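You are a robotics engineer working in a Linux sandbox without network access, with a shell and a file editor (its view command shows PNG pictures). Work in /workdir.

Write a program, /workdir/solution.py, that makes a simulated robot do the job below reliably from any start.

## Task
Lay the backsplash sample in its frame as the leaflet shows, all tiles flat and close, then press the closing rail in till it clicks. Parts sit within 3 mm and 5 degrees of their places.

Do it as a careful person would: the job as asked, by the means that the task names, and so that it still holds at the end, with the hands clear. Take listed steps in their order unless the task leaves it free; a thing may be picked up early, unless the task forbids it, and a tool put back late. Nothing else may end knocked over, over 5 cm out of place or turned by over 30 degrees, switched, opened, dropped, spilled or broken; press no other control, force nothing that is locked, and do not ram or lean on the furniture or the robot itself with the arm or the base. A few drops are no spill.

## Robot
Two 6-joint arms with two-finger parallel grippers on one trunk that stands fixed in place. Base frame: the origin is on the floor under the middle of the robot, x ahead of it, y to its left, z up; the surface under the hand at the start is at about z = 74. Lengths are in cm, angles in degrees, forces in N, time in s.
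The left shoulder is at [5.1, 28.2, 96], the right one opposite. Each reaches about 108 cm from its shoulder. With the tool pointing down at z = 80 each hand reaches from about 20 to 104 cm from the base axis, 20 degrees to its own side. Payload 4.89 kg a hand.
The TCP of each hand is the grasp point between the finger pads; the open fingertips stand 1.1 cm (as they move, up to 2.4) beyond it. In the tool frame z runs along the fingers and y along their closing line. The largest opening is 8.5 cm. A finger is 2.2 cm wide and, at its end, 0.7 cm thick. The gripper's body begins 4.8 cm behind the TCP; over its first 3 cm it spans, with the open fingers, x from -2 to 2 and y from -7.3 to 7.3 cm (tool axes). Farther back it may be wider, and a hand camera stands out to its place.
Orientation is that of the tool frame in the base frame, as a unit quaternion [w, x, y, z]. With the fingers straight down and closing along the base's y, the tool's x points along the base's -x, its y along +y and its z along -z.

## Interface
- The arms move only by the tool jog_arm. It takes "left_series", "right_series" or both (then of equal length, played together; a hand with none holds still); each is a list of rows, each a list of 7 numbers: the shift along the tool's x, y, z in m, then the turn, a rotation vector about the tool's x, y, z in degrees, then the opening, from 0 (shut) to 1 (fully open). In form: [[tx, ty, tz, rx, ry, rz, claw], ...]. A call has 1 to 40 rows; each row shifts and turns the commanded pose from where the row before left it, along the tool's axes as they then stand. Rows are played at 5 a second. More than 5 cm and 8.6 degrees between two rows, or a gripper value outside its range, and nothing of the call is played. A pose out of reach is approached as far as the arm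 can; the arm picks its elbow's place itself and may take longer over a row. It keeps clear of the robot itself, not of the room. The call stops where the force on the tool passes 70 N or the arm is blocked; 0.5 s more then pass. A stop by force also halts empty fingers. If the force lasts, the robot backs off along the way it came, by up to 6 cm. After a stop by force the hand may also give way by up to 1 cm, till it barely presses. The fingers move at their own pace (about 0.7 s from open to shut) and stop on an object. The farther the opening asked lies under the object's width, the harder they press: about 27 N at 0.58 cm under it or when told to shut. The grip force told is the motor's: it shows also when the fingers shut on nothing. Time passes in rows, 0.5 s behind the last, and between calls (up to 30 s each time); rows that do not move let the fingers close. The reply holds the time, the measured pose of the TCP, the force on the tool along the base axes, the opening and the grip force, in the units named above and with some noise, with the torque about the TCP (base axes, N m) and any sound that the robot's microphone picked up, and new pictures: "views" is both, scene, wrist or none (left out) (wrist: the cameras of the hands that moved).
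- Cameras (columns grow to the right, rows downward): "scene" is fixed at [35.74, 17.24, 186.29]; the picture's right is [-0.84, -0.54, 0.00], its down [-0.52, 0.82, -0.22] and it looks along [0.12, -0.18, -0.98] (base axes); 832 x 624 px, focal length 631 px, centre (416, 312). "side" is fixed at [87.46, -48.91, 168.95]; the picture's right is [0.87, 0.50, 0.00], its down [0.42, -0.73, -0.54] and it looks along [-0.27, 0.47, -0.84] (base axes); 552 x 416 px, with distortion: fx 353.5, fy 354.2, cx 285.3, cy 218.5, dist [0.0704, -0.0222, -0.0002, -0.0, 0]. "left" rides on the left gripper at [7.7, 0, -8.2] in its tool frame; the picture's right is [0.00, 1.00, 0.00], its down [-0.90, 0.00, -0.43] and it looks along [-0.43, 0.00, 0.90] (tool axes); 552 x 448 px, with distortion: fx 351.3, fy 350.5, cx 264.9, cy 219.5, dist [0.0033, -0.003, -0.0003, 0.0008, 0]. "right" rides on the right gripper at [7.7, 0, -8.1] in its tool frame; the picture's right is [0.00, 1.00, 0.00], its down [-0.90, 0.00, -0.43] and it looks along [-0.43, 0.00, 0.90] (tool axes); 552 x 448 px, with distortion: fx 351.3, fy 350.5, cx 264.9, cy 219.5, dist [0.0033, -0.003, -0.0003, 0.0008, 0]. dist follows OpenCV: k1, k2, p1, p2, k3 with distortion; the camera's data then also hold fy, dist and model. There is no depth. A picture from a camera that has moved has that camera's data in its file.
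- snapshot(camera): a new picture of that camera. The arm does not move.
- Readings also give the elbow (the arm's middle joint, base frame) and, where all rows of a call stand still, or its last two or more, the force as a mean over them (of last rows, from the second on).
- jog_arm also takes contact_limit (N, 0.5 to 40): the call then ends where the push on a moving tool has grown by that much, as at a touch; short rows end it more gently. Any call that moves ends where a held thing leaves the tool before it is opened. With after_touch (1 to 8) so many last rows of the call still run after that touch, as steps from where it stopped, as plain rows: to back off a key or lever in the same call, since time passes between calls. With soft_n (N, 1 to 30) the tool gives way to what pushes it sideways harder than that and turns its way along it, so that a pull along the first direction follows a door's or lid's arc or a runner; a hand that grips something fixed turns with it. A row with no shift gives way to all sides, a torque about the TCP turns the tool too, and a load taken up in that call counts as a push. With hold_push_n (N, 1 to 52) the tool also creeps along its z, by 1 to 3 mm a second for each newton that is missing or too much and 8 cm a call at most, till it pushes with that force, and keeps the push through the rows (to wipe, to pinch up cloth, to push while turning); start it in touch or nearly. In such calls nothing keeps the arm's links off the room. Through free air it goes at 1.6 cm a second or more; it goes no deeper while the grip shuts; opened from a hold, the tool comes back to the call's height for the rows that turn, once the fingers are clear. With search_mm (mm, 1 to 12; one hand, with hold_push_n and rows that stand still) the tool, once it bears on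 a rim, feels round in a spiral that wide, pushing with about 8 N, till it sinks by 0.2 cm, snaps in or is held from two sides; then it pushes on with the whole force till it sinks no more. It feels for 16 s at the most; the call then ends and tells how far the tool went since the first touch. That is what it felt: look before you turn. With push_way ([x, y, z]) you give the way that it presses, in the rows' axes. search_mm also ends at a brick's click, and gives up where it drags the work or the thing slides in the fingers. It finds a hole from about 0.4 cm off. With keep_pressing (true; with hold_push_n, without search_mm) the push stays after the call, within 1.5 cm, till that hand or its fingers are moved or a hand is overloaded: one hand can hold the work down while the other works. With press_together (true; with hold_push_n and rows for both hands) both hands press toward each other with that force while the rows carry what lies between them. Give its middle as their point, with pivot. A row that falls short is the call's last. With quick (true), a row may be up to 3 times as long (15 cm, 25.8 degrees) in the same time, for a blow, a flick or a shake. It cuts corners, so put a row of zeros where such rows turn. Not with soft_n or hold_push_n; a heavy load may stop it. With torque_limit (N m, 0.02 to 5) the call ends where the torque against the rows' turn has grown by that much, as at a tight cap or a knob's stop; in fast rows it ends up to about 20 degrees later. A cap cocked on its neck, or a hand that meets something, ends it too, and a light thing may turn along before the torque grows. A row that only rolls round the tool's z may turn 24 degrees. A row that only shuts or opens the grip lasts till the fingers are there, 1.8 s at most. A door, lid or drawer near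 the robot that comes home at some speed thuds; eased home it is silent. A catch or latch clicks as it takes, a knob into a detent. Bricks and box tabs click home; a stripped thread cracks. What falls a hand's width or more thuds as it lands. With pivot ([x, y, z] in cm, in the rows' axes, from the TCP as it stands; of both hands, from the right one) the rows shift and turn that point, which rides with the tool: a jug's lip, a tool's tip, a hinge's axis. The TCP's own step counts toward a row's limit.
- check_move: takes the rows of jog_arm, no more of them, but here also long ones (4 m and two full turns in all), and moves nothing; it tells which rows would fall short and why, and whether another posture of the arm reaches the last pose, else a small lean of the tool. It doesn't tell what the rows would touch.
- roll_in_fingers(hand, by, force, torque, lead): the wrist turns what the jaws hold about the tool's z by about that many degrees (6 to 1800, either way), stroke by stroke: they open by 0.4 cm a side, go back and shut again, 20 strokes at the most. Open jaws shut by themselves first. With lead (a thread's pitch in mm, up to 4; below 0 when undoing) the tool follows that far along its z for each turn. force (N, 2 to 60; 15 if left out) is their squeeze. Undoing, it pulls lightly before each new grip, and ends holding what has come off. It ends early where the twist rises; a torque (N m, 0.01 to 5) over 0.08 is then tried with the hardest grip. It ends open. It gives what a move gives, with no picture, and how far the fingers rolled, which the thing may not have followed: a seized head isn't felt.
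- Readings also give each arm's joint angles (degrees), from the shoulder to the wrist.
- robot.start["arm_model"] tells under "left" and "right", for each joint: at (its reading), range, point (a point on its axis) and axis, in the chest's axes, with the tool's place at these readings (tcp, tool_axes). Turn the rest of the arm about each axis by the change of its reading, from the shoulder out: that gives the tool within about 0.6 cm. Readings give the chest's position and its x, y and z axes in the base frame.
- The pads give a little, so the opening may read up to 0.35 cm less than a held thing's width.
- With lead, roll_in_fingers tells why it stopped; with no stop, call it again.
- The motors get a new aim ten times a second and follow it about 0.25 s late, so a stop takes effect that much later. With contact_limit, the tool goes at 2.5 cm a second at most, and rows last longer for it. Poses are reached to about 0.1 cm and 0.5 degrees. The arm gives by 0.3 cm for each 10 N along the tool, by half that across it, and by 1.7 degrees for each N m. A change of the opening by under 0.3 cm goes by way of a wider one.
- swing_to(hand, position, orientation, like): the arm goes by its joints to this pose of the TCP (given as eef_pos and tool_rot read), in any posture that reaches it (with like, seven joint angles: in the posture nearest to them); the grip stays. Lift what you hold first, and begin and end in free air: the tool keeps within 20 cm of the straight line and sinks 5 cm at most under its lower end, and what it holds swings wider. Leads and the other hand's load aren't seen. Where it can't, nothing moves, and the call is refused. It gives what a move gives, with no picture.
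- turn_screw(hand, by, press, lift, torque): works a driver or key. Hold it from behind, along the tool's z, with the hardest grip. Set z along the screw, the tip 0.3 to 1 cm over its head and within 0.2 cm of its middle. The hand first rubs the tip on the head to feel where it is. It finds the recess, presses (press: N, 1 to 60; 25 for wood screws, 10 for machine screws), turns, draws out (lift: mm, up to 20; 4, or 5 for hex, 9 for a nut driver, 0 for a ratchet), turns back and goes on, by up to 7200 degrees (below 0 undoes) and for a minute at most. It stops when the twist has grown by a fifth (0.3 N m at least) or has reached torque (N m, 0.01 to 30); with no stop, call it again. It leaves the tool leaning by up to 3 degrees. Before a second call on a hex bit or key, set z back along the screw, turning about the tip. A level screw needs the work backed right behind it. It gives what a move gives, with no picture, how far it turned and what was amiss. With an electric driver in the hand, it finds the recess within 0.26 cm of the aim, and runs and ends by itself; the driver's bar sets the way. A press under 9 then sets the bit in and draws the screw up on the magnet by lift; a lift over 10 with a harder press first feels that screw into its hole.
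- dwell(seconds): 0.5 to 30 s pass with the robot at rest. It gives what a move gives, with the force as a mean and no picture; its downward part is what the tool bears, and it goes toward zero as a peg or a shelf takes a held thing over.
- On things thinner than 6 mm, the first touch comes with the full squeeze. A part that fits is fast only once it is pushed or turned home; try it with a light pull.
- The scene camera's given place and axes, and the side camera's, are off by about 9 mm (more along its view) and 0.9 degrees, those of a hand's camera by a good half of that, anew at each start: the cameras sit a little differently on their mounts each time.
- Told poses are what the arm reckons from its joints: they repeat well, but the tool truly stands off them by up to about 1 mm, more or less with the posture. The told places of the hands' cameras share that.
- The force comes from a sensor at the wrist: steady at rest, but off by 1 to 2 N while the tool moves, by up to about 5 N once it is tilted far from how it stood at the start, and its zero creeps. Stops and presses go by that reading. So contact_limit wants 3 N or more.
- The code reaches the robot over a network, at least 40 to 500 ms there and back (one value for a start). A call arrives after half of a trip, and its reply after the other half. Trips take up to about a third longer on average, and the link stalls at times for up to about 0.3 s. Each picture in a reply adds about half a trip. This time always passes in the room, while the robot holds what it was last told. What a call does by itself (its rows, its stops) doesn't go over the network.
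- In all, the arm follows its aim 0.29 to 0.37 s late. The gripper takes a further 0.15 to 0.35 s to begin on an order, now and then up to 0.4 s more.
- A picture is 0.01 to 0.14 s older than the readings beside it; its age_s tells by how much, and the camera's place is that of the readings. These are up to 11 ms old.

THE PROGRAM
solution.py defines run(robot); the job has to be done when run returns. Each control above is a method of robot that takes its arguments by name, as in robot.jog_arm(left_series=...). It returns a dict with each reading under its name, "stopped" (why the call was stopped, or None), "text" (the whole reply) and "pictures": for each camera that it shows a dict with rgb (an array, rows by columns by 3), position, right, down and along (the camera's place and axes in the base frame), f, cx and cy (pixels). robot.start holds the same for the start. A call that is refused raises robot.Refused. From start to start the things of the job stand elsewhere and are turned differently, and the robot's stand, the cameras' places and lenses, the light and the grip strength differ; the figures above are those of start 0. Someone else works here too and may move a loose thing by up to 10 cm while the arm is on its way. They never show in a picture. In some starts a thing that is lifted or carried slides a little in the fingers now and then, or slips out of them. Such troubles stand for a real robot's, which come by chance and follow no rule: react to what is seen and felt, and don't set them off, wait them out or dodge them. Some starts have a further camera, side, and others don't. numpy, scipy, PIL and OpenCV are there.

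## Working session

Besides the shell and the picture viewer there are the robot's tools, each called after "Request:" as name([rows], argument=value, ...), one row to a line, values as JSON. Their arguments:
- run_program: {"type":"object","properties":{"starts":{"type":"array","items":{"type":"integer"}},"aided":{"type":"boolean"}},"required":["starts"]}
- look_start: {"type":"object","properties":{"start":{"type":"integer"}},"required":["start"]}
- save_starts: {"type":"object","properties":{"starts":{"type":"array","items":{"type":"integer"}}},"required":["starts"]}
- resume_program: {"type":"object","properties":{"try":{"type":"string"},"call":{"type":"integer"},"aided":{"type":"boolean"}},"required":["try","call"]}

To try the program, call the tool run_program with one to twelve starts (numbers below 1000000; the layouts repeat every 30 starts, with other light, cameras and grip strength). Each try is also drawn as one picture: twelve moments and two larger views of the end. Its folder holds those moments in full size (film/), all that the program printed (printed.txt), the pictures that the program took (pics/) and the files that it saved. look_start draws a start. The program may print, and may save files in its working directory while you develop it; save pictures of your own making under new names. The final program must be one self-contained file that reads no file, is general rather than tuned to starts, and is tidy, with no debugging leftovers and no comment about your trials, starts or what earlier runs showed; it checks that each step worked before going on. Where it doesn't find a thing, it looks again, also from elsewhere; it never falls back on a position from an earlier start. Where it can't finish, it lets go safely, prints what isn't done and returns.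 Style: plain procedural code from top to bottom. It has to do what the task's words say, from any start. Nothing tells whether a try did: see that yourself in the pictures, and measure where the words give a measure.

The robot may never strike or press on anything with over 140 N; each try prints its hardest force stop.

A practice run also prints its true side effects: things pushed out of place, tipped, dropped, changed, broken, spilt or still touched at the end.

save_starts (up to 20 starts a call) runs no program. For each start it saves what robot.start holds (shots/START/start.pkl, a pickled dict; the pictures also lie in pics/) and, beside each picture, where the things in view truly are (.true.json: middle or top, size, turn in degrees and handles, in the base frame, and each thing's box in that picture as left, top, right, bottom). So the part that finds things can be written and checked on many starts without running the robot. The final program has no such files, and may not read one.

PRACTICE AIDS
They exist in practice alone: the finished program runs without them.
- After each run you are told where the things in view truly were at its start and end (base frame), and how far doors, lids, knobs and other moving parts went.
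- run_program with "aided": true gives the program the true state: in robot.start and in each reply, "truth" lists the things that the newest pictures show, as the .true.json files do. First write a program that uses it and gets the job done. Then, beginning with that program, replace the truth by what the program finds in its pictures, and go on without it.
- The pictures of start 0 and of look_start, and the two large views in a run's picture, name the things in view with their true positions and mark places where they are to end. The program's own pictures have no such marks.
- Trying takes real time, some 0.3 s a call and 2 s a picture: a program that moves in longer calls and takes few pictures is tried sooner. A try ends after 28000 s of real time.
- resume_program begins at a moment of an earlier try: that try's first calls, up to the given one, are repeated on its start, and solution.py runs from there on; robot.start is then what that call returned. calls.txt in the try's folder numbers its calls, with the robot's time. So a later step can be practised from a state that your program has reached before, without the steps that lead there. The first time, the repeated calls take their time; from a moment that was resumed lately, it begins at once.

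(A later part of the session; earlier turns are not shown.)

```bash
cd /workdir && md5sum solution.py final_1310f6ca.py && ls src && wc -l src/* && grep -n "colour_misfit\|DARK\|TINT" src/*.py
```

```text
1310f6ca5562b3650dcb6e8cb0a40728  solution.py
1310f6ca5562b3650dcb6e8cb0a40728  final_1310f6ca.py
a_geometry.py
b_vision.py
c_arms.py
d_finding.py
e_picking.py
f_laying.py
g_run.py
  143 src/a_geometry.py
  373 src/b_vision.py
  176 src/c_arms.py
  348 src/d_finding.py
  224 src/e_picking.py
  173 src/f_laying.py
   55 src/g_run.py
 1492 total
src/a_geometry.py:32:LIGHT, WARM, DARK, BROWN = (1.2, 0, -0.2), (0.8, 0, -0.7), (0, 0, -1.0), (1.8, -1.5, 0)
src/a_geometry.py:33:TINT = {"stone": LIGHT, "square": LIGHT, "slate": LIGHT, "pearl": LIGHT,
src/a_geometry.py:34:        "amber": WARM, "copper": WARM, "rail": WARM, "black": DARK}
src/b_vision.py:73:    inset = 0.07 * (TINT[part.kind] == DARK)
src/b_vision.py:333:    tints = sorted({TINT[kind] for kind in kinds})
src/b_vision.py:358:                edge = cv2.blur(fall[..., tints.index(TINT[kind])], box)
src/d_finding.py:165:def colour_misfit(kind, colour):
src/d_finding.py:219:            score = score / CLEAREST[kind] - colour_misfit(kind, colour) - doubt_about(job, pose)
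src/d_finding.py:242:            shape = make_shape(body_of(part), TINT[kind], outline=False, rims=True)
src/d_finding.py:310:            part.score = (share_found(support) + found_both_ways(support, 3) - colour_misfit(kind, colour)) / 2
src/e_picking.py:102:    shape = shape_of(part, TINT[part.kind] if part.flat else None, rims=not stereo)
```

```bash
cd /workdir && cat src/b_vision.py
```

```text
# ---------------------------------------------------------------- pictures

def tool_pose(reading, hand):
    w, x, y, z = reading[hand + "_tool_rot"]
    return make_pose(reading[hand + "_eef_pos"], Rotation.from_quat((x, y, z, w)).as_rotvec(degrees=True))


def told_mount(reading, hand):
    picture = reading["pictures"][hand]
    axes = Rotation.from_matrix(np.array([picture[k] for k in ("right", "down", "along")]).T)
    return np.linalg.inv(tool_pose(reading, hand)) @ make_pose(picture["position"], axes.as_rotvec(degrees=True))


def make_view(reading, hand, mounts):
    """A hand camera's picture with all that is needed to measure in it. mounts is shared and refined later."""
    picture = reading["pictures"][hand]
    log = np.log(cv2.GaussianBlur(np.asarray(picture["rgb"], np.float32), (0, 0), 0.7) + 12)
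    return {"hand": hand, "mounts": mounts, "tool": tool_pose(reading, hand), "opening": reading[hand + "_width"],
            "log": log, "focal": (picture["f"], picture.get("fy", picture["f"])),
            "centre": (picture["cx"], picture["cy"]), "dist": picture.get("dist", np.zeros(5))}


def camera_of(view):
    return view["tool"] @ view["mounts"][view["hand"]]


def project(view, points, camera=None):
    camera = camera_of(view) if camera is None else camera
    local = (points - camera[:3, 3]) @ camera[:3, :3]
    ray = np.clip(local[..., :2] / np.maximum(local[..., 2:], 0.5), -2, 2)
    a, b = ray[..., 0], ray[..., 1]
    k1, k2, p1, p2, k3 = view["dist"]
    r = a * a + b * b
    gain = 1 + r * (k1 + r * (k2 + r * k3))
    bent = np.stack([a * gain + 2 * p1 * a * b + p2 * (r + 2 * a * a),
                     b * gain + 2 * p2 * a * b + p1 * (r + 2 * b * b)], -1)
    return bent * view["focal"] + view["centre"]


def sample(image, pixels):
    pixels = np.asarray(pixels, np.float32)
    sheet = pixels.reshape(-1, pixels.shape[-2], 2)
    return cv2.remap(image, sheet, None, cv2.INTER_LINEAR).reshape(pixels.shape[:-1] + image.shape[2:])


def unhidden(view, margin=5):
    """1 where the picture shows the scene, 0 on the hand's own fingers and along the border."""
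    half, tip = view["opening"] / 2, tip_depth(view["opening"])
    mask = np.zeros(view["log"].shape[:2], np.float32)
    mask[4:-4, 4:-4] = 1
    for side in (-1, 1):
        for box in ([(-1.1, half, tip - 3.8), (1.1, half + 0.7, tip)],
                    [(-0.8, half, tip - 3.5), (0.8, half + 1.4, tip - 0.7)],
                    [(-1.4, half, tip - 6.0), (1.4, half + 2.0, tip - 3.5)],
                    [(-1.4, half, tip - 6.5), (1.4, half + 4.5, tip - 4.0)]):
            outline = project(view, apply(view["tool"], corners(np.array(box)) * (1, side, 1)))
            outline = cv2.convexHull(np.round(outline).astype(np.int32))
            cv2.fillConvexPoly(mask, outline, 0)
            cv2.polylines(mask, [outline], True, 0, 2 * margin)
    return mask


# ---------------------------------------------------------------- fitting boxes to the edges in pictures

def make_shape(boxes, tint=None, outline=True, rims=False, margin=5):
    """What to look for: the boxes' outline, the rims of their tops, or both; brighter in tint than their
    surroundings, or with any contrast; and no nearer to the fingers than margin px."""
    return SimpleNamespace(boxes=boxes, tint=tint, outline=outline, rims=rims, margin=margin)


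def shape_of(part, tint=None, rims=False):
    """A part's shape in pictures, where blur makes a dark part look a little smaller than it is."""
    inset = 0.07 * (TINT[part.kind] == DARK)
    return make_shape(body_of(part) + inset * np.array([(1, 1, 0), (-1, -1, 0)]), tint, rims=rims)


FRAME_OUTLINE = make_shape(FRAME[:4], BROWN, margin=25)
FRAME_RIMS = make_shape(FRAME, outline=False, rims=True, margin=8)


def blocked(eye, points, boxes):
    """Which points a box hides from the eye (all in the boxes' axes)."""
    way = points - eye + 1e-9
    hits = (boxes[:, :, None] + np.array([0.02, -0.02])[:, None, None] - eye) / way
    enter, leave = hits.min(1).max(-1), hits.max(1).min(-1)
    return ((enter < leave) & (enter < 1) & (leave > 0)).any(0)


def outline_points(view, shape, pose, others=(), spacing=7):
    """Points on a shape's visible edges: their place, outward normal in the picture, and edge number."""
    eye = camera_of(view)[:3, 3]
    local_eye = apply(np.linalg.inv(pose), eye)
    points, alongs, outs, numbers = [], [], [], []
    for index, box in enumerate(shape.boxes):
        facing = np.array([local_eye < box[0], local_eye > box[1]])
        for axis in range(3):
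            a, b = (axis + 1) % 3, (axis + 2) % 3
            for i, j in ((0, 0), (0, 1), (1, 0), (1, 1)):
                on_top = (a, i) == (2, 1) or (b, j) == (2, 1)
                if not ((shape.rims and on_top) or (shape.outline and facing[i, a] != facing[j, b])):
                    continue
                ends = box.copy()
                ends[:, a], ends[:, b] = box[i, a], box[j, b]
                count = int(np.linalg.norm(np.diff(project(view, apply(pose, ends)), axis=0)) / spacing)
                share = (np.arange(1, count) / max(count, 1))[:, None]
                points += list(ends[0] + share * (ends[1] - ends[0]))
                alongs += [np.eye(3)[axis]] * len(share)
                out = np.eye(3)[a] * (2 * i - 1) + np.eye(3)[b] * (2 * j - 1)
                outs += [out * (1, 1, not on_top)] * len(share)
                numbers += [12 * index + 4 * axis + 2 * i + j] * len(share)
    if not points:
        return np.zeros((0, 3)), np.zeros((0, 2)), np.zeros(0, int)
    points, numbers = np.array(points), np.array(numbers)
    world = apply(pose, points)
    pixels = project(view, world)
    along = project(view, apply(pose, points + 0.01 * np.array(alongs))) - pixels
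    out = project(view, apply(pose, points + 0.01 * np.array(outs))) - pixels
    normals = along[:, ::-1] * (1, -1) / (np.linalg.norm(along, axis=1, keepdims=True) + 1e-12)
    normals *= np.sign((normals * out).sum(1, keepdims=True))
    seen = (sample(unhidden(view, shape.margin), pixels) > 0.99) & ~blocked(local_eye, points, shape.boxes)
    for other_boxes, other_pose in others:
        into = np.linalg.inv(other_pose)
        seen &= ~blocked(apply(into, eye), apply(into, world), other_boxes)
    return points[seen], normals[seen], numbers[seen]


def edge_profiles(view, pixels, normals, reach, tint):
    """Edge strength from -reach to reach px along each normal, in steps of half a pixel."""
    across = np.arange(-2 * reach - 2, 2 * reach + 3) / 2
    spots = pixels[:, None] + across[:, None] * normals[:, None]
    along = normals[:, None, ::-1] * (1, -1)
    colours = np.mean([sample(view["log"], spots + k * along) for k in range(-3, 4)], 0)
    fall = (colours[:, :-4] - colours[:, 4:]) / 2
    strength = np.linalg.norm(fall, axis=2) / 1.5 if tint is None else np.maximum(fall @ tint, 0)
    return strength * sample(unhidden(view, 1), spots[:, 2:-2])


def nearest_edges(profiles, reach):
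    """The offset of the best edge in each profile, and its strength (0 where there is none)."""
    offsets = np.arange(-2 * reach + 1, 2 * reach) / 2
    before, here, after = profiles[:, :-2], profiles[:, 1:-1], profiles[:, 2:]
    peaks = here * ((here >= before) & (here > after) & (here > 0.02))
    best = np.arange(len(here)), np.argmax(peaks * np.exp(-(offsets / reach) ** 2), 1)
    bend = np.minimum(before[best] - 2 * here[best] + after[best], -1e-6)
    return offsets[best[1]] + np.clip((before[best] - after[best]) / bend / 4, -0.25, 0.25), peaks[best]


def search_pose(views, shape, pose, steps, others=()):
    """Of the poses that the given steps lead to, the one whose outline lies on the most edges."""
    score = np.zeros(len(steps))
    for view in views:
        points, normals, _ = outline_points(view, shape, pose, others, spacing=10)
        if not len(points):
            continue
        pixels = project(view, apply(pose, points))
        rates = [((project(view, apply(moved(pose, 0.01 * e), points)) - pixels) * normals).sum(1) * 100
                 for e in np.eye(6)]
        offsets = steps @ np.array(rates)
        reach = int(np.abs(offsets).max()) + 2
        profiles = edge_profiles(view, pixels, normals, reach, shape.tint)
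        profiles = ndimage.gaussian_filter1d(profiles / (profiles + 0.08), 2, axis=1)
        score += profiles[np.arange(len(points)), np.round(2 * (offsets + reach)).astype(int)].sum(1)
    return moved(pose, steps[np.argmax(score)])


def step_grid(*spans):
    """All steps on a grid; each span is (axis, limit, pitch)."""
    values = [np.zeros(1)] * 6
    for axis, limit, pitch in spans:
        values[axis] = np.arange(-round(limit / pitch), round(limit / pitch) + 1) * pitch
    return np.stack(np.meshgrid(*values), -1).reshape(-1, 6)


def solve(marks, pose, slack, step, scale):
    """The step of the pose (first six) and of the camera mount (last six) that lays points on their marks."""
    def misfit(x):
        there = moved(pose, x[:6])
        return np.concatenate([((project(view, apply(there, points), moved(camera_of(view), x[6:])) - found)
                                * normals).sum(1) for view, points, found, normals, _ in marks])

    free = np.flatnonzero(slack)
    weight = np.concatenate([mark[4] for mark in marks])
    step = step.copy()
    for _ in range(4):
        error = misfit(step)
        rates = np.array([(misfit(step + 1e-3 * np.eye(12)[k]) - error) * 1e3 for k in free])
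        weighted = rates * weight / (1 + (error / scale) ** 2)
        prior = 1 / slack[free] ** 2
        step[free] -= np.linalg.solve(weighted @ rates.T + np.diag(prior), weighted @ error + prior * step[free])
    return step, misfit(step)


def fit_pose(views, shape, pose, slack, reaches=(5, 3, 2, 2), others=()):
    """Refine a pose on the pictures' edges. slack tells how far each of its six axes may be off; with six more
    values the camera's mount is refined too. Returns the pose and, for each edge, how much of it was found."""
    slack = np.r_[slack, np.zeros(12 - len(slack))]
    step, support = np.zeros(12), {}
    for reach in reaches:
        now = moved(pose, step[:6])
        marks, numbers = [], []
        for view in views:
            points, normals, number = outline_points(view, shape, now, others)
            if len(points):
                pixels = project(view, apply(now, points))
                profiles = edge_profiles(view, pixels, normals, reach + 1, shape.tint)
                offsets, strength = nearest_edges(profiles, reach + 1)
                marks.append((view, points, pixels + offsets[:, None] * normals, normals, strength / (strength + 0.06)))
                numbers.append(number)
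        if not marks:
            return pose, {}
        step, error = solve(marks, pose, slack, step, max(0.6, reach / 4))
        if slack[6:].any():
            mounts, hand = views[0]["mounts"], views[0]["hand"]
            mounts[hand], step[6:] = moved(mounts[hand], step[6:]), 0
        good = (np.abs(error) < 1.3) & (np.concatenate([mark[4] for mark in marks]) > 0.3)
        numbers = np.concatenate(numbers)
        support = {k: (good[numbers == k].sum(), (numbers == k).sum()) for k in np.unique(numbers)}
    return moved(pose, step[:6]), support


def share_found(support):
    found, sought = np.sum([(0, 0), *support.values()], 0)
    return found / max(sought, 4)


def found_both_ways(support, least):
    """The share found of the edges along x, or of those along y if that is less. Under least points don't count."""
    counts = [np.sum([(0, 0)] + [count for edge, count in support.items() if edge % 12 // 4 == axis], 0)
              for axis in (0, 1)]
    return min([found / sought for found, sought in counts if sought >= least], default=1.0)


def best_both_ways(support):
    """The share found of the best edge along x, or of the best along y if that is less."""
    return min(max([found / sought for edge, (found, sought) in support.items()
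                    if edge % 12 // 4 == axis and sought >= 2], default=1.0) for axis in (0, 1))


# ---------------------------------------------------------------- finding things on the table

def table_grid(low, high, pitch):
    return np.stack(np.meshgrid(np.arange(low[0], high[0], pitch), np.arange(low[1], high[1], pitch),
                                indexing="ij"), -1)


def from_above(view, grid, z, margin=5):
    """The picture laid onto the level plane at height z, and how much each cell of it can be trusted."""
    points = np.concatenate([grid, np.full(grid.shape[:2] + (1,), z)], -1)
    pixels = project(view, points)
    ray = camera_of(view)[:3, 3] - points
    sharpness = (ray[..., 2] / (ray ** 2).sum(-1) * 46) ** 2 * (ray[..., 2] > 0.5 * np.linalg.norm(ray, axis=-1))
    return sample(view["log"], pixels), ((sample(unhidden(view, margin), pixels) > 0.99) * sharpness).astype("f")


def frame_guesses(views, grid):
    """Likely poses of the frame: where its U of brown walls matches best, in each quarter turn."""
    pitch = grid[1, 0, 0] - grid[0, 0, 0]
    total, trust = 0, 1e-3
    for view in views:
        colours, weight = from_above(view, grid, TABLE + WALL_TOP, 25)
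        total, trust = total + weight * np.clip(colours[..., 0] - colours[..., 1], -0.2, 0.35), trust + weight
    redness = total / trust
    seen = (trust > 0.01).astype("f")
    around = cv2.GaussianBlur(redness * seen, (0, 0), 3 / pitch) / (cv2.GaussianBlur(seen, (0, 0), 3 / pitch) + 1e-3)
    redness = (np.clip(redness - around, -0.12, 0.12) * seen).astype("f")
    patch = table_grid((-20, -20), (20.01, 20.01), pitch)
    patch = np.concatenate([patch, np.zeros(patch.shape[:2] + (1,))], -1)
    found = []
    for yaw in range(0, 360, 4):
        gap = np.min([distance_to(patch, flat_pose(0, 0, 0, yaw), box) for box in FRAME[1:4]], 0)
        wall, beside = gap < 0.1, (gap > 0.6) & (gap < 2.5)
        match = cv2.filter2D(redness, -1, (wall / wall.sum() - beside / beside.sum()).astype("f"),
                             borderType=cv2.BORDER_CONSTANT)
        found.append((match.max(), yaw, grid[np.unravel_index(match.argmax(), match.shape)]))
    guesses = []
    for match, yaw, place in sorted(found, key=lambda item: -item[0]):
        if all(abs(wrap(yaw - yaw_of(pose))) > 45 for pose in guesses):
            guesses.append(flat_pose(*place, TABLE, yaw))
    return guesses[:4]


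def fit_frame_roughly(view, pose, others=()):
    """The frame in one picture from a camera whose mount may still be off."""
    steps = step_grid((0, 2.4, 0.15), (1, 2.4, 0.15), (2, 1.0, 0.5), (5, 4, 1))
    pose = search_pose([view], FRAME_OUTLINE, pose, steps, others)
    return fit_pose([view], FRAME_OUTLINE, pose, (1, 1, 1, 0.5, 0.5, 2), (8, 6, 4, 3), others)


def frame_evidence(views, pose):
    """How many points on the frame's edges the pictures show."""
    return sum(good for view in views for good, _ in fit_frame_roughly(view, pose)[1].values())


def calibrate(views, far_views, pose):
    """Refine a hand camera's mount from pictures of the frame taken with the hand turned different ways."""
    marks = []
    points = np.vstack([corners(box) for box in FRAME[:2]])
    for view in views:
        seen, support = fit_frame_roughly(view, pose)
        for normal in np.eye(2):
            marks.append((view, points, project(view, apply(seen, points)), np.tile(normal, (len(points), 1)),
                          np.full(len(points), share_found(support) ** 4)))
    slack = np.array([2, 2, 0, 0, 0, 3, 0.6, 0.6, 0.6, 0.4, 0.4, 0.4])
    step, _ = solve(marks, pose, slack, np.zeros(12), 10)
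    mounts, hand = views[0]["mounts"], views[0]["hand"]
    mounts[hand] = moved(mounts[hand], step[6:])
    pose, _ = fit_pose(views, FRAME_OUTLINE, moved(pose, step[:6]), slack, (8, 5, 4, 3))
    return fit_pose(views + far_views, FRAME_RIMS, pose, slack / 2, (4, 3, 2, 2))


def edge_maps(views, grid, heights, tints):
    """The pictures' mean gradients in each tint, at the height of a part's top. And for each picture: the cells that
    it shows, what changes there at the height of the part's foot, and the way to the eye."""
    pitch = grid[1, 0, 0] - grid[0, 0, 0]
    tops, trust, feet = 0, 0.02, []
    for view in views:
        (foot, weight), (top, top_weight) = (from_above(view, grid, z) for z in heights)
        weight = cv2.erode(np.minimum(weight, top_weight), np.ones((5, 5)))[..., None, None]
        foot, top = (cv2.GaussianBlur(colours, (0, 0), 0.18 / pitch) @ np.float32(tints).T for colours in (foot, top))
        foot, top = (weight * np.stack(np.gradient(shades, pitch, axis=(0, 1)), -1) for shades in (foot, top))
        tops, trust = tops + top, trust + weight
        for seen in ndimage.find_objects(np.uint8(weight[..., 0, 0] > 0)):
            feet.append((seen, foot[seen] - top[seen], np.float32(camera_of(view)[:2, 3] - grid[seen])))
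    for seen, change, _ in feet:
        change /= trust[seen]
    return tops / trust, feet


def outline_guesses(views, grid, kinds, foot, count=12, any_contrast=False, faint=False):
    """For each kind, the places where four edges of its size and contrast close a rectangle: (score, pose).
    The search for faint outlines also counts weak edges, and is not put off by strong ones that cross them."""
    pitch = grid[1, 0, 0] - grid[0, 0, 0]
    tints = sorted({TINT[kind] for kind in kinds})
    tops, feet = edge_maps(views, grid, (foot, foot + SIZE[kinds[0]][2]), tints)
    side = int(np.hypot(*grid.shape[:2])) + 2
    best = {kind: np.zeros(grid.shape[:2] + (2,), "f") for kind in kinds}
    for yaw in range(0, 180, 3):
        turn = cv2.getRotationMatrix2D(((grid.shape[1] - 1) / 2, (grid.shape[0] - 1) / 2), -yaw, 1)
        turn[:, 2] += (side - grid.shape[1]) / 2, (side - grid.shape[0]) / 2
        falls = []
        for angle in np.radians(yaw + np.array([0, 90, 180, 270])):
            normal, slope = np.float32([np.cos(angle), np.sin(angle)]), tops.copy()
            for seen, change, eye in feet:
                slope[seen] += change * (eye @ normal > 0)[..., None, None]
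            fall = -(slope[..., 0] * normal[0] + slope[..., 1] * normal[1])
            if faint:
                edges = np.tanh(np.maximum(fall, 0) / 0.25) * (fall ** 2 / ((slope ** 2).sum(-1) + 1e-6)) ** 4
            else:
                edges = np.tanh(fall / 0.7)
            falls.append(cv2.warpAffine(edges, turn, (side, side)).reshape(side, side, -1))
        for kind in kinds:
            length, width = np.array(SIZE[kind][:2]) / pitch
            sides = []
            for k, fall in enumerate(falls):
                span, away = (width, length / 2) if k % 2 == 0 else (length, width / 2)
                box = (int(span * 0.85) | 1, 1)[::1 if k % 2 == 0 else -1]
                shift = np.float32([(1, 0, away * (0, 1, 0, -1)[k]), (0, 1, away * (1, 0, -1, 0)[k])])
                edge = cv2.blur(fall[..., tints.index(TINT[kind])], box)
                sides.append(cv2.warpAffine(np.abs(edge) if any_contrast else edge, shift, (side, side),
                                            flags=cv2.INTER_LINEAR | cv2.WARP_INVERSE_MAP))
            score = cv2.warpAffine(0.6 * np.mean(sides, 0) + 0.4 * np.min(sides, 0), turn, grid.shape[1::-1],
                                   flags=cv2.INTER_LINEAR | cv2.WARP_INVERSE_MAP)
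            better = score > best[kind][..., 0]
            best[kind][better] = np.stack([score[better], np.full(better.sum(), yaw)], -1)
    guesses = {}
    for kind, table in best.items():
        peaks = (table[..., 0] == ndimage.maximum_filter(table[..., 0], int(2.5 / pitch))) & (table[..., 0] > 0.2)
        order = np.argsort(-table[peaks][:, 0])[:count]
        guesses[kind] = [(score, flat_pose(*place, foot, yaw))
                         for (score, yaw), place in zip(table[peaks][order], grid[peaks][order])]
    return guesses
```

```bash
cd /workdir && cat src/d_finding.py
```

```text
# ---------------------------------------------------------------- looking round

# Where the left hand looks from (x, y, height over the table, lean); the right hand mirrors it.
LOW_SPOTS = ((46, 20, 38, -12), (74, 20, 38, 0), (66, 40, 38, -8))
HIGH_SPOTS = ((70, 38, 50, -12), (62, 31, 50, -12), (62, 40, 50, -12), (50, 32, 50, -12))
OTHER_SPOTS = ((42, 36, 32, -12), (50, 6, 32, -12), (64, 26, 34, -5), (80, 8, 36, 0), (82, 34, 36, 0))
TALLEST = 30
GREYS = ("slate", "pearl")


def survey(job, spots):
    """Pictures of the whole table from high up, by each hand on its side."""
    views = []
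    for hand in HANDS:
        take_turn(job, hand)
        for x, y, height, lean in spots:
            travel(job, hand, tool_down((x, y * side_of(hand), TABLE + height), 0, lean), FULL_OPENING)
            views.append(look(job, hand))
    return views


def calibrate_hand(job, hand, far_views, guesses):
    """Measure the frame and the hand camera's mount together, starting from each guess at the frame's pose.
    False if the frame's edges were not all there."""
    take_turn(job, hand)
    views = []
    for yaw, height, back in ((0, 26, 4), (90, 17, 1), (0, 17, 6), (-90, 17, 1)):
        goal = tool_down(job.frame[:3, 3] + (0, 0, height), yaw * side_of(hand))
        travel(job, hand, moved(goal, (back, 0, 0, 0, 0, 0)), FULL_OPENING)
        views.append(look(job, hand))
    mount, fits = job.mounts[hand], []
    for guess in guesses:
        pose, support = calibrate(views, [view for view in far_views if view["hand"] == hand], guess)
        fits.append((share_found(support), pose, job.mounts[hand]))
        job.mounts[hand] = mount
    share, pose, mount = max(fits, key=lambda fit: fit[0])
    note("calibrated", hand, step_between(job.frame, pose)[[0, 1, 5]], step_between(job.mounts[hand], mount), *[fit[0] for fit in fits], frame=pose)
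    if share > 0.65:
        job.frame, job.mounts[hand] = pose, mount
    return share > 0.65


def locate_frame(job, views):
    """Find the frame in a survey, and measure from close by, with each hand, where it is and which way round."""
    guesses = frame_guesses(views, table_grid(MAP_LOW, MAP_HIGH, 0.5))
    job.frame = max(guesses, key=lambda pose: frame_evidence(views, pose))
    note("found", job.frame[:2, 3], yaw_of(job.frame), frame=job.frame, views=[v.get('call') for v in views])
    guesses = frame_guesses(views, table_grid(job.frame[:2, 3] - 19, job.frame[:2, 3] + 19, 0.5))
    return calibrate_hand(job, "right", views, guesses) and calibrate_hand(job, "left", views, [job.frame])


def blueness(colours, seen):
    """Blue over red, as a share of the table's; and log red over the table's."""
    red, blue = colours[..., 0], colours[..., 2] - colours[..., 0]
    table = seen & (blue >= np.percentile(blue[seen], 75))
    return blue / max(np.median(blue[table]), 0.2), red - np.median(red[table])


def table_cells():
    grid = table_grid(MAP_LOW, MAP_HIGH, 1.0)
    return np.dstack([grid, np.full(grid.shape[:2], TABLE)])


def bare_table(views, glare=np.inf):
    """For each cell, the share of the pictures that show it as bare table: blue, grey where a shadow falls, or
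    brighter than glare."""
    grid = table_grid(MAP_LOW, MAP_HIGH, 1.0)
    bare, count = np.zeros(grid.shape[:2]), np.zeros(grid.shape[:2])
    for view in views:
        colours, weight = from_above(view, grid, TABLE)
        if weight.any():
            blue, red = blueness(colours, weight > 0)
            like_table = (blue > 0.5) | ((red < 0.2) & (blue > -0.15)) | (red > glare)
            bare += ndimage.binary_opening((weight > 0) & like_table)
            count += weight > 0
    return bare / np.maximum(count, 1)


def surface_heights(view, partners, step=3):
    """For every third pixel, the greatest height at which it matches pictures taken from nearby (999: unknown)."""
    camera, mask = camera_of(view), unhidden(view)[::step, ::step] > 0.99
    rows, columns = np.mgrid[:view["log"].shape[0]:step, :view["log"].shape[1]:step]
    rays = np.dstack([(np.dstack([columns, rows]) - view["centre"]) / view["focal"], np.ones(rows.shape)])
    rays = rays @ camera[:3, :3].T
    pictures = [np.where(unhidden(other)[..., None] > 0, cv2.GaussianBlur(other["log"], (0, 0), 1.5), np.nan)
                for other in [view] + partners]
    heights, costs = np.arange(TABLE, TABLE + TALLEST, 0.6), []
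    for z in heights:
        points = camera[:3, 3] + rays * (z - camera[2, 3]) / rays[..., 2:]
        gaps = [sample(log, project(other, points)) - pictures[0][::step, ::step]
                for other, log in zip(partners, pictures[1:])]
        if z == TABLE:
            gains = [np.nanmedian(gap, (0, 1)) for gap in gaps]
        gaps = [cv2.blur(np.fmin(np.abs(gap - gain).max(-1), 0.3), (3, 3)) for gap, gain in zip(gaps, gains)]
        costs.append(np.sort(gaps, 0)[:2].mean(0))
    least = np.min(costs, 0)
    top = np.where(np.array(costs) < 1.3 * least + 0.005, heights[:, None, None], 0).max(0)
    top = ndimage.maximum_filter(np.where(least < 0.06, top, 999), 3)
    blue, red = blueness(view["log"][::step, ::step], mask)
    table = ndimage.binary_opening(mask & (blue > 0.45) & (red < 0.35), np.ones((3, 3)))
    return np.where(table, TABLE, top).astype("f")


def measure_heights(views):
    """For each square cm, how high things may stand on it: what is left when the space that the pictures see through
    is carved away. Beyond the table a wall may stand."""
    cells, surfaces = table_cells(), []
    for view in views:
        partners = sorted((other for other in views if other["hand"] == view["hand"] and other is not view),
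                          key=lambda other: np.linalg.norm(camera_of(other) - camera_of(view)))
        surfaces.append(surface_heights(view, partners[:4]))
    heights = np.full(cells.shape[:2], TALLEST)
    for z in range(TALLEST - 1, -1, -1):
        for view, surface in zip(views, surfaces):
            pixels = (project(view, cells + (0, 0, z + 0.5)) / 3).astype("f")
            heights[cv2.remap(surface, pixels, None, cv2.INTER_NEAREST, borderValue=999) < TABLE + z + 0.5] = z
    bare = ndimage.binary_opening(bare_table(views) > 0.5, iterations=2)
    heights[bare] = 0
    table = np.zeros(cells.shape[:2], np.uint8)
    cv2.fillConvexPoly(table, cv2.convexHull(np.argwhere(bare)[:, ::-1].astype(np.int32)), 1)
    heights[table == 0] = 99
    heights[(cells[..., 0] < 45) & (np.abs(cells[..., 1]) < 57)] = 0
    note("room", heights=heights)
    return heights


def map_room(job, heights):
    """Keep, for each cubic cm, the distance to the nearest tall thing. The frame and the parts are known to be low,
    though their plain faces tell the pictures little of their height."""
    gaps = np.min([distance_to(table_cells(), pose, boxes[0]) for boxes, pose in obstacles(job)], 0)
    things, _ = ndimage.label((heights > 5) & (gaps > 1.5))
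    heights = np.where((things > 0) & np.isin(things, things[gaps > 4]), heights, 0)
    solid = np.arange(2 * TALLEST) < heights[..., None]
    job.room = ndimage.distance_transform_edt(~solid) - ndimage.distance_transform_edt(solid)


def ring_round(kind, pose):
    x, y = SIZE[kind][0] / 2, SIZE[kind][1] / 2
    return apply(pose, [(a * x, b * (y + 1.8), 0) for a in np.linspace(-1, 1, 8) for b in (-1, 1)]
                 + [(a * (x + 1.8), b * y, 0) for a in (-1, 1) for b in (-1, 0, 1)])


def bare_round(bare, kind, pose):
    """The share of a part's surroundings that is bare table."""
    return np.mean(ndimage.map_coordinates(bare, (ring_round(kind, pose)[:, :2] - MAP_LOW).T, order=0) > 0.4)


def colour_of(views, kind, pose):
    """A part's red brightness over its surroundings, its hue (red - green, blue - red), and how blotchy it is."""
    length, width, height = SIZE[kind]
    along, across = np.linspace(-1, 1, 9), np.linspace(-1, 1, 3)
    top = apply(pose, [(x * (length / 2 - 0.6), y * (width / 2 - 0.5), height) for x in along for y in across])
    found = []
    for view in views:
        mask, inside, around = unhidden(view), project(view, top), project(view, ring_round(kind, pose))
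        inside, around = (pixels[sample(mask, pixels) > 0.99] for pixels in (inside, around))
        if len(inside) > 15 and len(around) > 8:
            colours = sample(view["log"], inside)
            red, green, blue = np.median(colours, 0)
            found.append((red - np.median(sample(view["log"], around)[:, 0]), red - green, blue - red,
                          colours[:, 0].std()))
    return np.median(found, 0) if found else np.full(4, 9.0)


def colour_misfit(kind, colour):
    """How far a colour is from the kind's own, with or without a sheen that washes out its hue."""
    expected = np.array([(1, 1, 1, 0), (1, 0.7, 0.7, 0)]) * (*COLOUR[kind], 0)
    off = np.abs(colour - expected) - (0.12, 0.07, 0.15, 0.12)
    return min(np.maximum(off, 0) @ (0.7, 2.0, 1.2, 1.0))


def misses_at(job, pose):
    """How often a close look has found no part here."""
    return sum(np.linalg.norm((pose - missed)[:2, 3]) < 1.5 for missed in job.missed)


def doubt_about(job, pose):
    """What a find's score loses for lying deep inside a tall thing, and where parts have been missed before."""
    headroom = ndimage.map_coordinates(job.room, (apply(pose, [(0, 0, 8)]) - (*MAP_LOW, TABLE)).T, order=1)[0]
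    return 0.3 * max(-2 - headroom, 0) + 0.04 * misses_at(job, pose) ** 2


def lies_free(job, part):
    spine = apply(part.pose, [(x * part.size[0], 0, 0) for x in (-0.3, 0, 0.3)])
    return all(distance_to(spine, pose, boxes[0]).min() > 0.3 for boxes, pose in obstacles(job))


def is_holder(views, part):
    """Whether what looks like a stone tile is the rail's holder, which is as wide but a little longer."""
    if part.kind != "stone" or not part.flat:
        return False
    shares = []
    for boxes in (body_of(part), HOLDER[None]):
        shape = make_shape(boxes, LIGHT)
        pose = search_pose(views, shape, part.pose, step_grid((0, 1.0, 0.1), (1, 0.4, 0.1)))
        shares.append(share_found(fit_pose(views, shape, pose, (0.5, 0.5, 0, 0, 0, 3), (3, 2))[1]))
    note("holder?", part.pose[:3, 3], *shares, quiet=shares[1] < shares[0])
    return shares[1] > shares[0] + 0.12


def missing_kinds(job):
    """The kinds of the parts that are neither laid nor known to lie about, the broadest first."""
    missing = Counter(place.kind for place in PLACES) - Counter(part.kind for part in job.laid + job.loose)
    return sorted(missing.elements(), key=lambda kind: -SIZE[kind][0] * SIZE[kind][1])


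def take_stock(job, views):
    """Note where the parts that are not yet laid lie on the table. True if the pictures show all of them plainly."""
    job.loose = []
    wanted, grid = missing_kinds(job), table_grid(MAP_LOW, MAP_HIGH, 0.25)
    bare, guesses = bare_table(views), {}
    for kinds, foot in ((set(wanted) - {"rail"}, TABLE), (set(wanted) & {"rail"}, TABLE + RAIL_FOOT)):
        if kinds:
            guesses.update(outline_guesses(views, grid, sorted(kinds), foot))
    rated = []
    for kind in guesses:
        for score, pose in guesses[kind]:
            colour = colour_of(views, kind, pose)
            score = score / CLEAREST[kind] - colour_misfit(kind, colour) - doubt_about(job, pose)
            score -= 0.8 * max(0.7 - bare_round(bare, kind, pose), 0)
            if score > 0.5:
                rated.append(make_part(kind, pose, score=score, brightness=colour[0], flat=True))
    for part in sorted(rated, key=lambda part: -part.score):
        alike = GREYS if part.kind in GREYS else (part.kind,)
        if sum(kind in alike for kind in wanted) > sum(other.kind in alike for other in job.loose):
            job.loose += [part] if lies_free(job, part) and not is_holder(views, part) else []
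    greys = sorted((part for part in job.loose if part.kind in GREYS), key=lambda part: part.brightness)
    if len(greys) == 2:
        greys[0].kind, greys[1].kind = GREYS
    note("parts", len(job.loose), missing_kinds(job), *["%s(%.0f,%.0f)%.2f" % (p.kind, *p.pose[:2, 3], p.score) for p in job.loose[::-1]], rated=rated, parts=list(job.loose), views=[v.get('call') for v in views], frame=job.frame)
    return not missing_kinds(job) and all(part.score > 0.6 for part in job.loose)


def find_faint(job, views, kind):
    """Look for a part by its rim alone, as a patch of light can wash out its colour and half of its outline."""
    foot, usually_bare = (TABLE + RAIL_FOOT, 0.4) if kind == "rail" else (TABLE, 0.8)
    bare, parts = bare_table(views, glare=0.7), []
    for _, pose in outline_guesses(views, table_grid(MAP_LOW, MAP_HIGH, 0.25), [kind], foot, 40, faint=True)[kind]:
        part = make_part(kind, pose, flat=True)
        doubt = doubt_about(job, pose) + 1.5 * max(usually_bare - bare_round(bare, kind, pose), 0)
        if doubt < 0.5 and lies_free(job, part):
            shape = make_shape(body_of(part), TINT[kind], outline=False, rims=True)
            part.pose, support = fit_pose(views, shape, pose, (0.3, 0.3, 0, 0, 0, 2), (3, 2))
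            part.score = (share_found(support) + found_both_ways(support, 1)) / 2 - doubt
            parts.append(part)
    note("faint", kind, *["(%.1f,%.1f)%.2f" % (*p.pose[:2, 3], p.score) for p in sorted(parts, key=lambda p: -p.score)[:4]])
    parts = [part for part in parts if part.score > 0.48 and not is_holder(views, part)]
    job.loose += sorted(parts, key=lambda part: part.score)[-1:]


def follow_frame(job, views, others):
    """Refit the frame in close pictures. False if it is no longer near where it was."""
    pose = job.frame
    for _ in range(2):
        pose, support = fit_pose(views, FRAME_RIMS, pose, (0.1, 0.1, 0, 0, 0, 0.5), (4, 3, 2), others)
        note("frame", step_between(job.frame, pose)[[0, 1, 5]], found_both_ways(support, 20), support=support, view=views[0], fits=[(FRAME_RIMS, pose)], others=others, before=job.frame)
        if found_both_ways(support, 20) > 0.48:
            job.frame = pose
            return True
        pose = search_pose(views, FRAME_RIMS, job.frame, step_grid((0, 1, 0.07), (1, 1, 0.07), (5, 3, 0.5)), others)
    return False


def look_again(job):
    """Survey the table anew, and from other spots too if a part is still missing or in doubt."""
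    views = survey(job, LOW_SPOTS)
    if not follow_frame(job, views, obstacles(job)[1:]):
        locate_frame(job, views)
    if not take_stock(job, views):
        views += survey(job, OTHER_SPOTS)
        take_stock(job, views)
    for kind in missing_kinds(job):
        find_faint(job, views, kind)


def settle(part, things):
    """The pose in which a part at this spot comes to rest on the table and on the things under it."""
    level = flat_pose(*part.pose[:2, 3], TABLE, yaw_of(part.pose))
    x, y = (np.linspace(0.25 - size / 2, size / 2 - 0.25, int(3 * size)) for size in part.size[:2])
    spots = np.array([(a, b, 1) for a in x for b in y])
    ground = np.max([np.where(distance_to(apply(level, spots), pose, box) < 0, pose[2, 3] + box[1, 2], TABLE)
                     for boxes, pose in things for box in boxes], 0)
    slope_x, slope_y, height = linprog((0, 0, 1), -spots, TABLE - ground, bounds=(None, None)).x
    return level @ make_pose((0, 0, height), np.degrees(np.arctan((slope_y, -slope_x, 0))))


def fit_fallen(views, kind, point, things):
    """Parts of this kind that may lie near a point, tilted, on their side or on other things, each with a score."""
    length, width, height = SIZE[kind]
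    grid = table_grid(point[:2] - 12 - length / 2, point[:2] + 12 + length / 2, 0.25)
    guesses = []
    for foot in (0, 0.7, FLOOR, 2.0, WALL_TOP):
        guesses += outline_guesses(views, grid, [kind], TABLE + foot, 8, any_contrast=True)[kind]
    guesses = [pose for _, pose in sorted(guesses, key=lambda guess: -guess[0])
               if settle(make_part(kind, pose), things)[2, 3] < pose[2, 3] + 0.8]
    if kind == "rail":
        ways, slack = [(SIZE[kind], roll) for roll in (0, 30, -30)], (0.5, 0.5, 0.5, 3, 8, 4)
    else:
        ways, slack = [(SIZE[kind], 0)] + [((length, height, width), 0)] * (width < 2), (0.5, 0.5, 0, 0, 0, 4)
    parts = []
    for guess in guesses[:12]:
        for size, roll in ways:
            part = SimpleNamespace(kind=kind, size=size, pose=moved(guess, (0, 0, 0, roll, 0, 0)))
            for reaches in ((8, 6), (4, 3), (3, 2)):
                part.pose = part.pose if kind == "rail" else settle(part, things)
                part.pose, support = fit_pose(views, shape_of(part), part.pose, slack, reaches, things)
            colour = colour_of(views, kind, part.pose)
            colour[0] = max(COLOUR[kind][0], colour[0] - 0.3)
            known = any(np.linalg.norm((pose - part.pose)[:2, 3]) < 1.2 for _, pose in things[1:])
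            part.score = (share_found(support) + found_both_ways(support, 3) - colour_misfit(kind, colour)) / 2
            sunk = (settle(part, things) - part.pose)[2, 3]
            part.score -= 0.15 * known + 0.4 * max(sunk - 0.5, 0)
            level = size == SIZE[kind] and part.pose[2, 2] > np.cos(np.radians(2))
            part.flat = level and (kind == "rail" or part.pose[2, 3] < TABLE + 0.1)
            parts.append(part)
    note("fit fallen", *["%s%s %.2f" % (p.pose[:3, 3].round(1), p.size[1], p.score) for p in sorted(parts, key=lambda p: -p.score)[:3]], parts=parts)
    return parts


def find_fallen(job, kind, last_pose, least):
    """Look from three sides for a part near where it was last. False if nothing there scores that much."""
    point = np.r_[last_pose[:2, 3], TABLE + FLOOR]
    rise(job, job.hand, max(TABLE + 12 - job.aim[job.hand][2, 3], 0))
    views = [look_at(job, job.hand, point, 31, yaw, 0.3) for yaw in (-120, 0, 120)]
    follow_frame(job, views, obstacles(job)[1:])
    note("fallen", kind, last_pose[:3, 3], fallen=(kind, last_pose, [v['call'] for v in views], obstacles(job), job.frame))
    parts = fit_fallen(views, kind, point, obstacles(job))
    for part in parts:
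        part.score -= doubt_about(job, part.pose) + on_its_side(part) * 0.15 * (1 + misses_at(job, part.pose))
    found = sorted((part for part in parts if part.score > least), key=lambda part: part.score)[-1:]
    job.loose += found
    return bool(found)


def recover(job, kind, last_pose):
    """Find a part again: near where it was last, else anywhere on the table, else in the frame. The second time
    round, a doubtful find near where it was last will do."""
    print("Looking for the", kind, "part.")
    for least in (0.62, 0.38):
        if last_pose is not None and find_fallen(job, kind, last_pose, least):
            return
        look_again(job)
        if kind not in missing_kinds(job) or find_fallen(job, kind, job.frame, 0.66):
            return
    if not any(part.kind == kind for part in job.loose):
        raise Stuck(f"no {kind} part was found")
```

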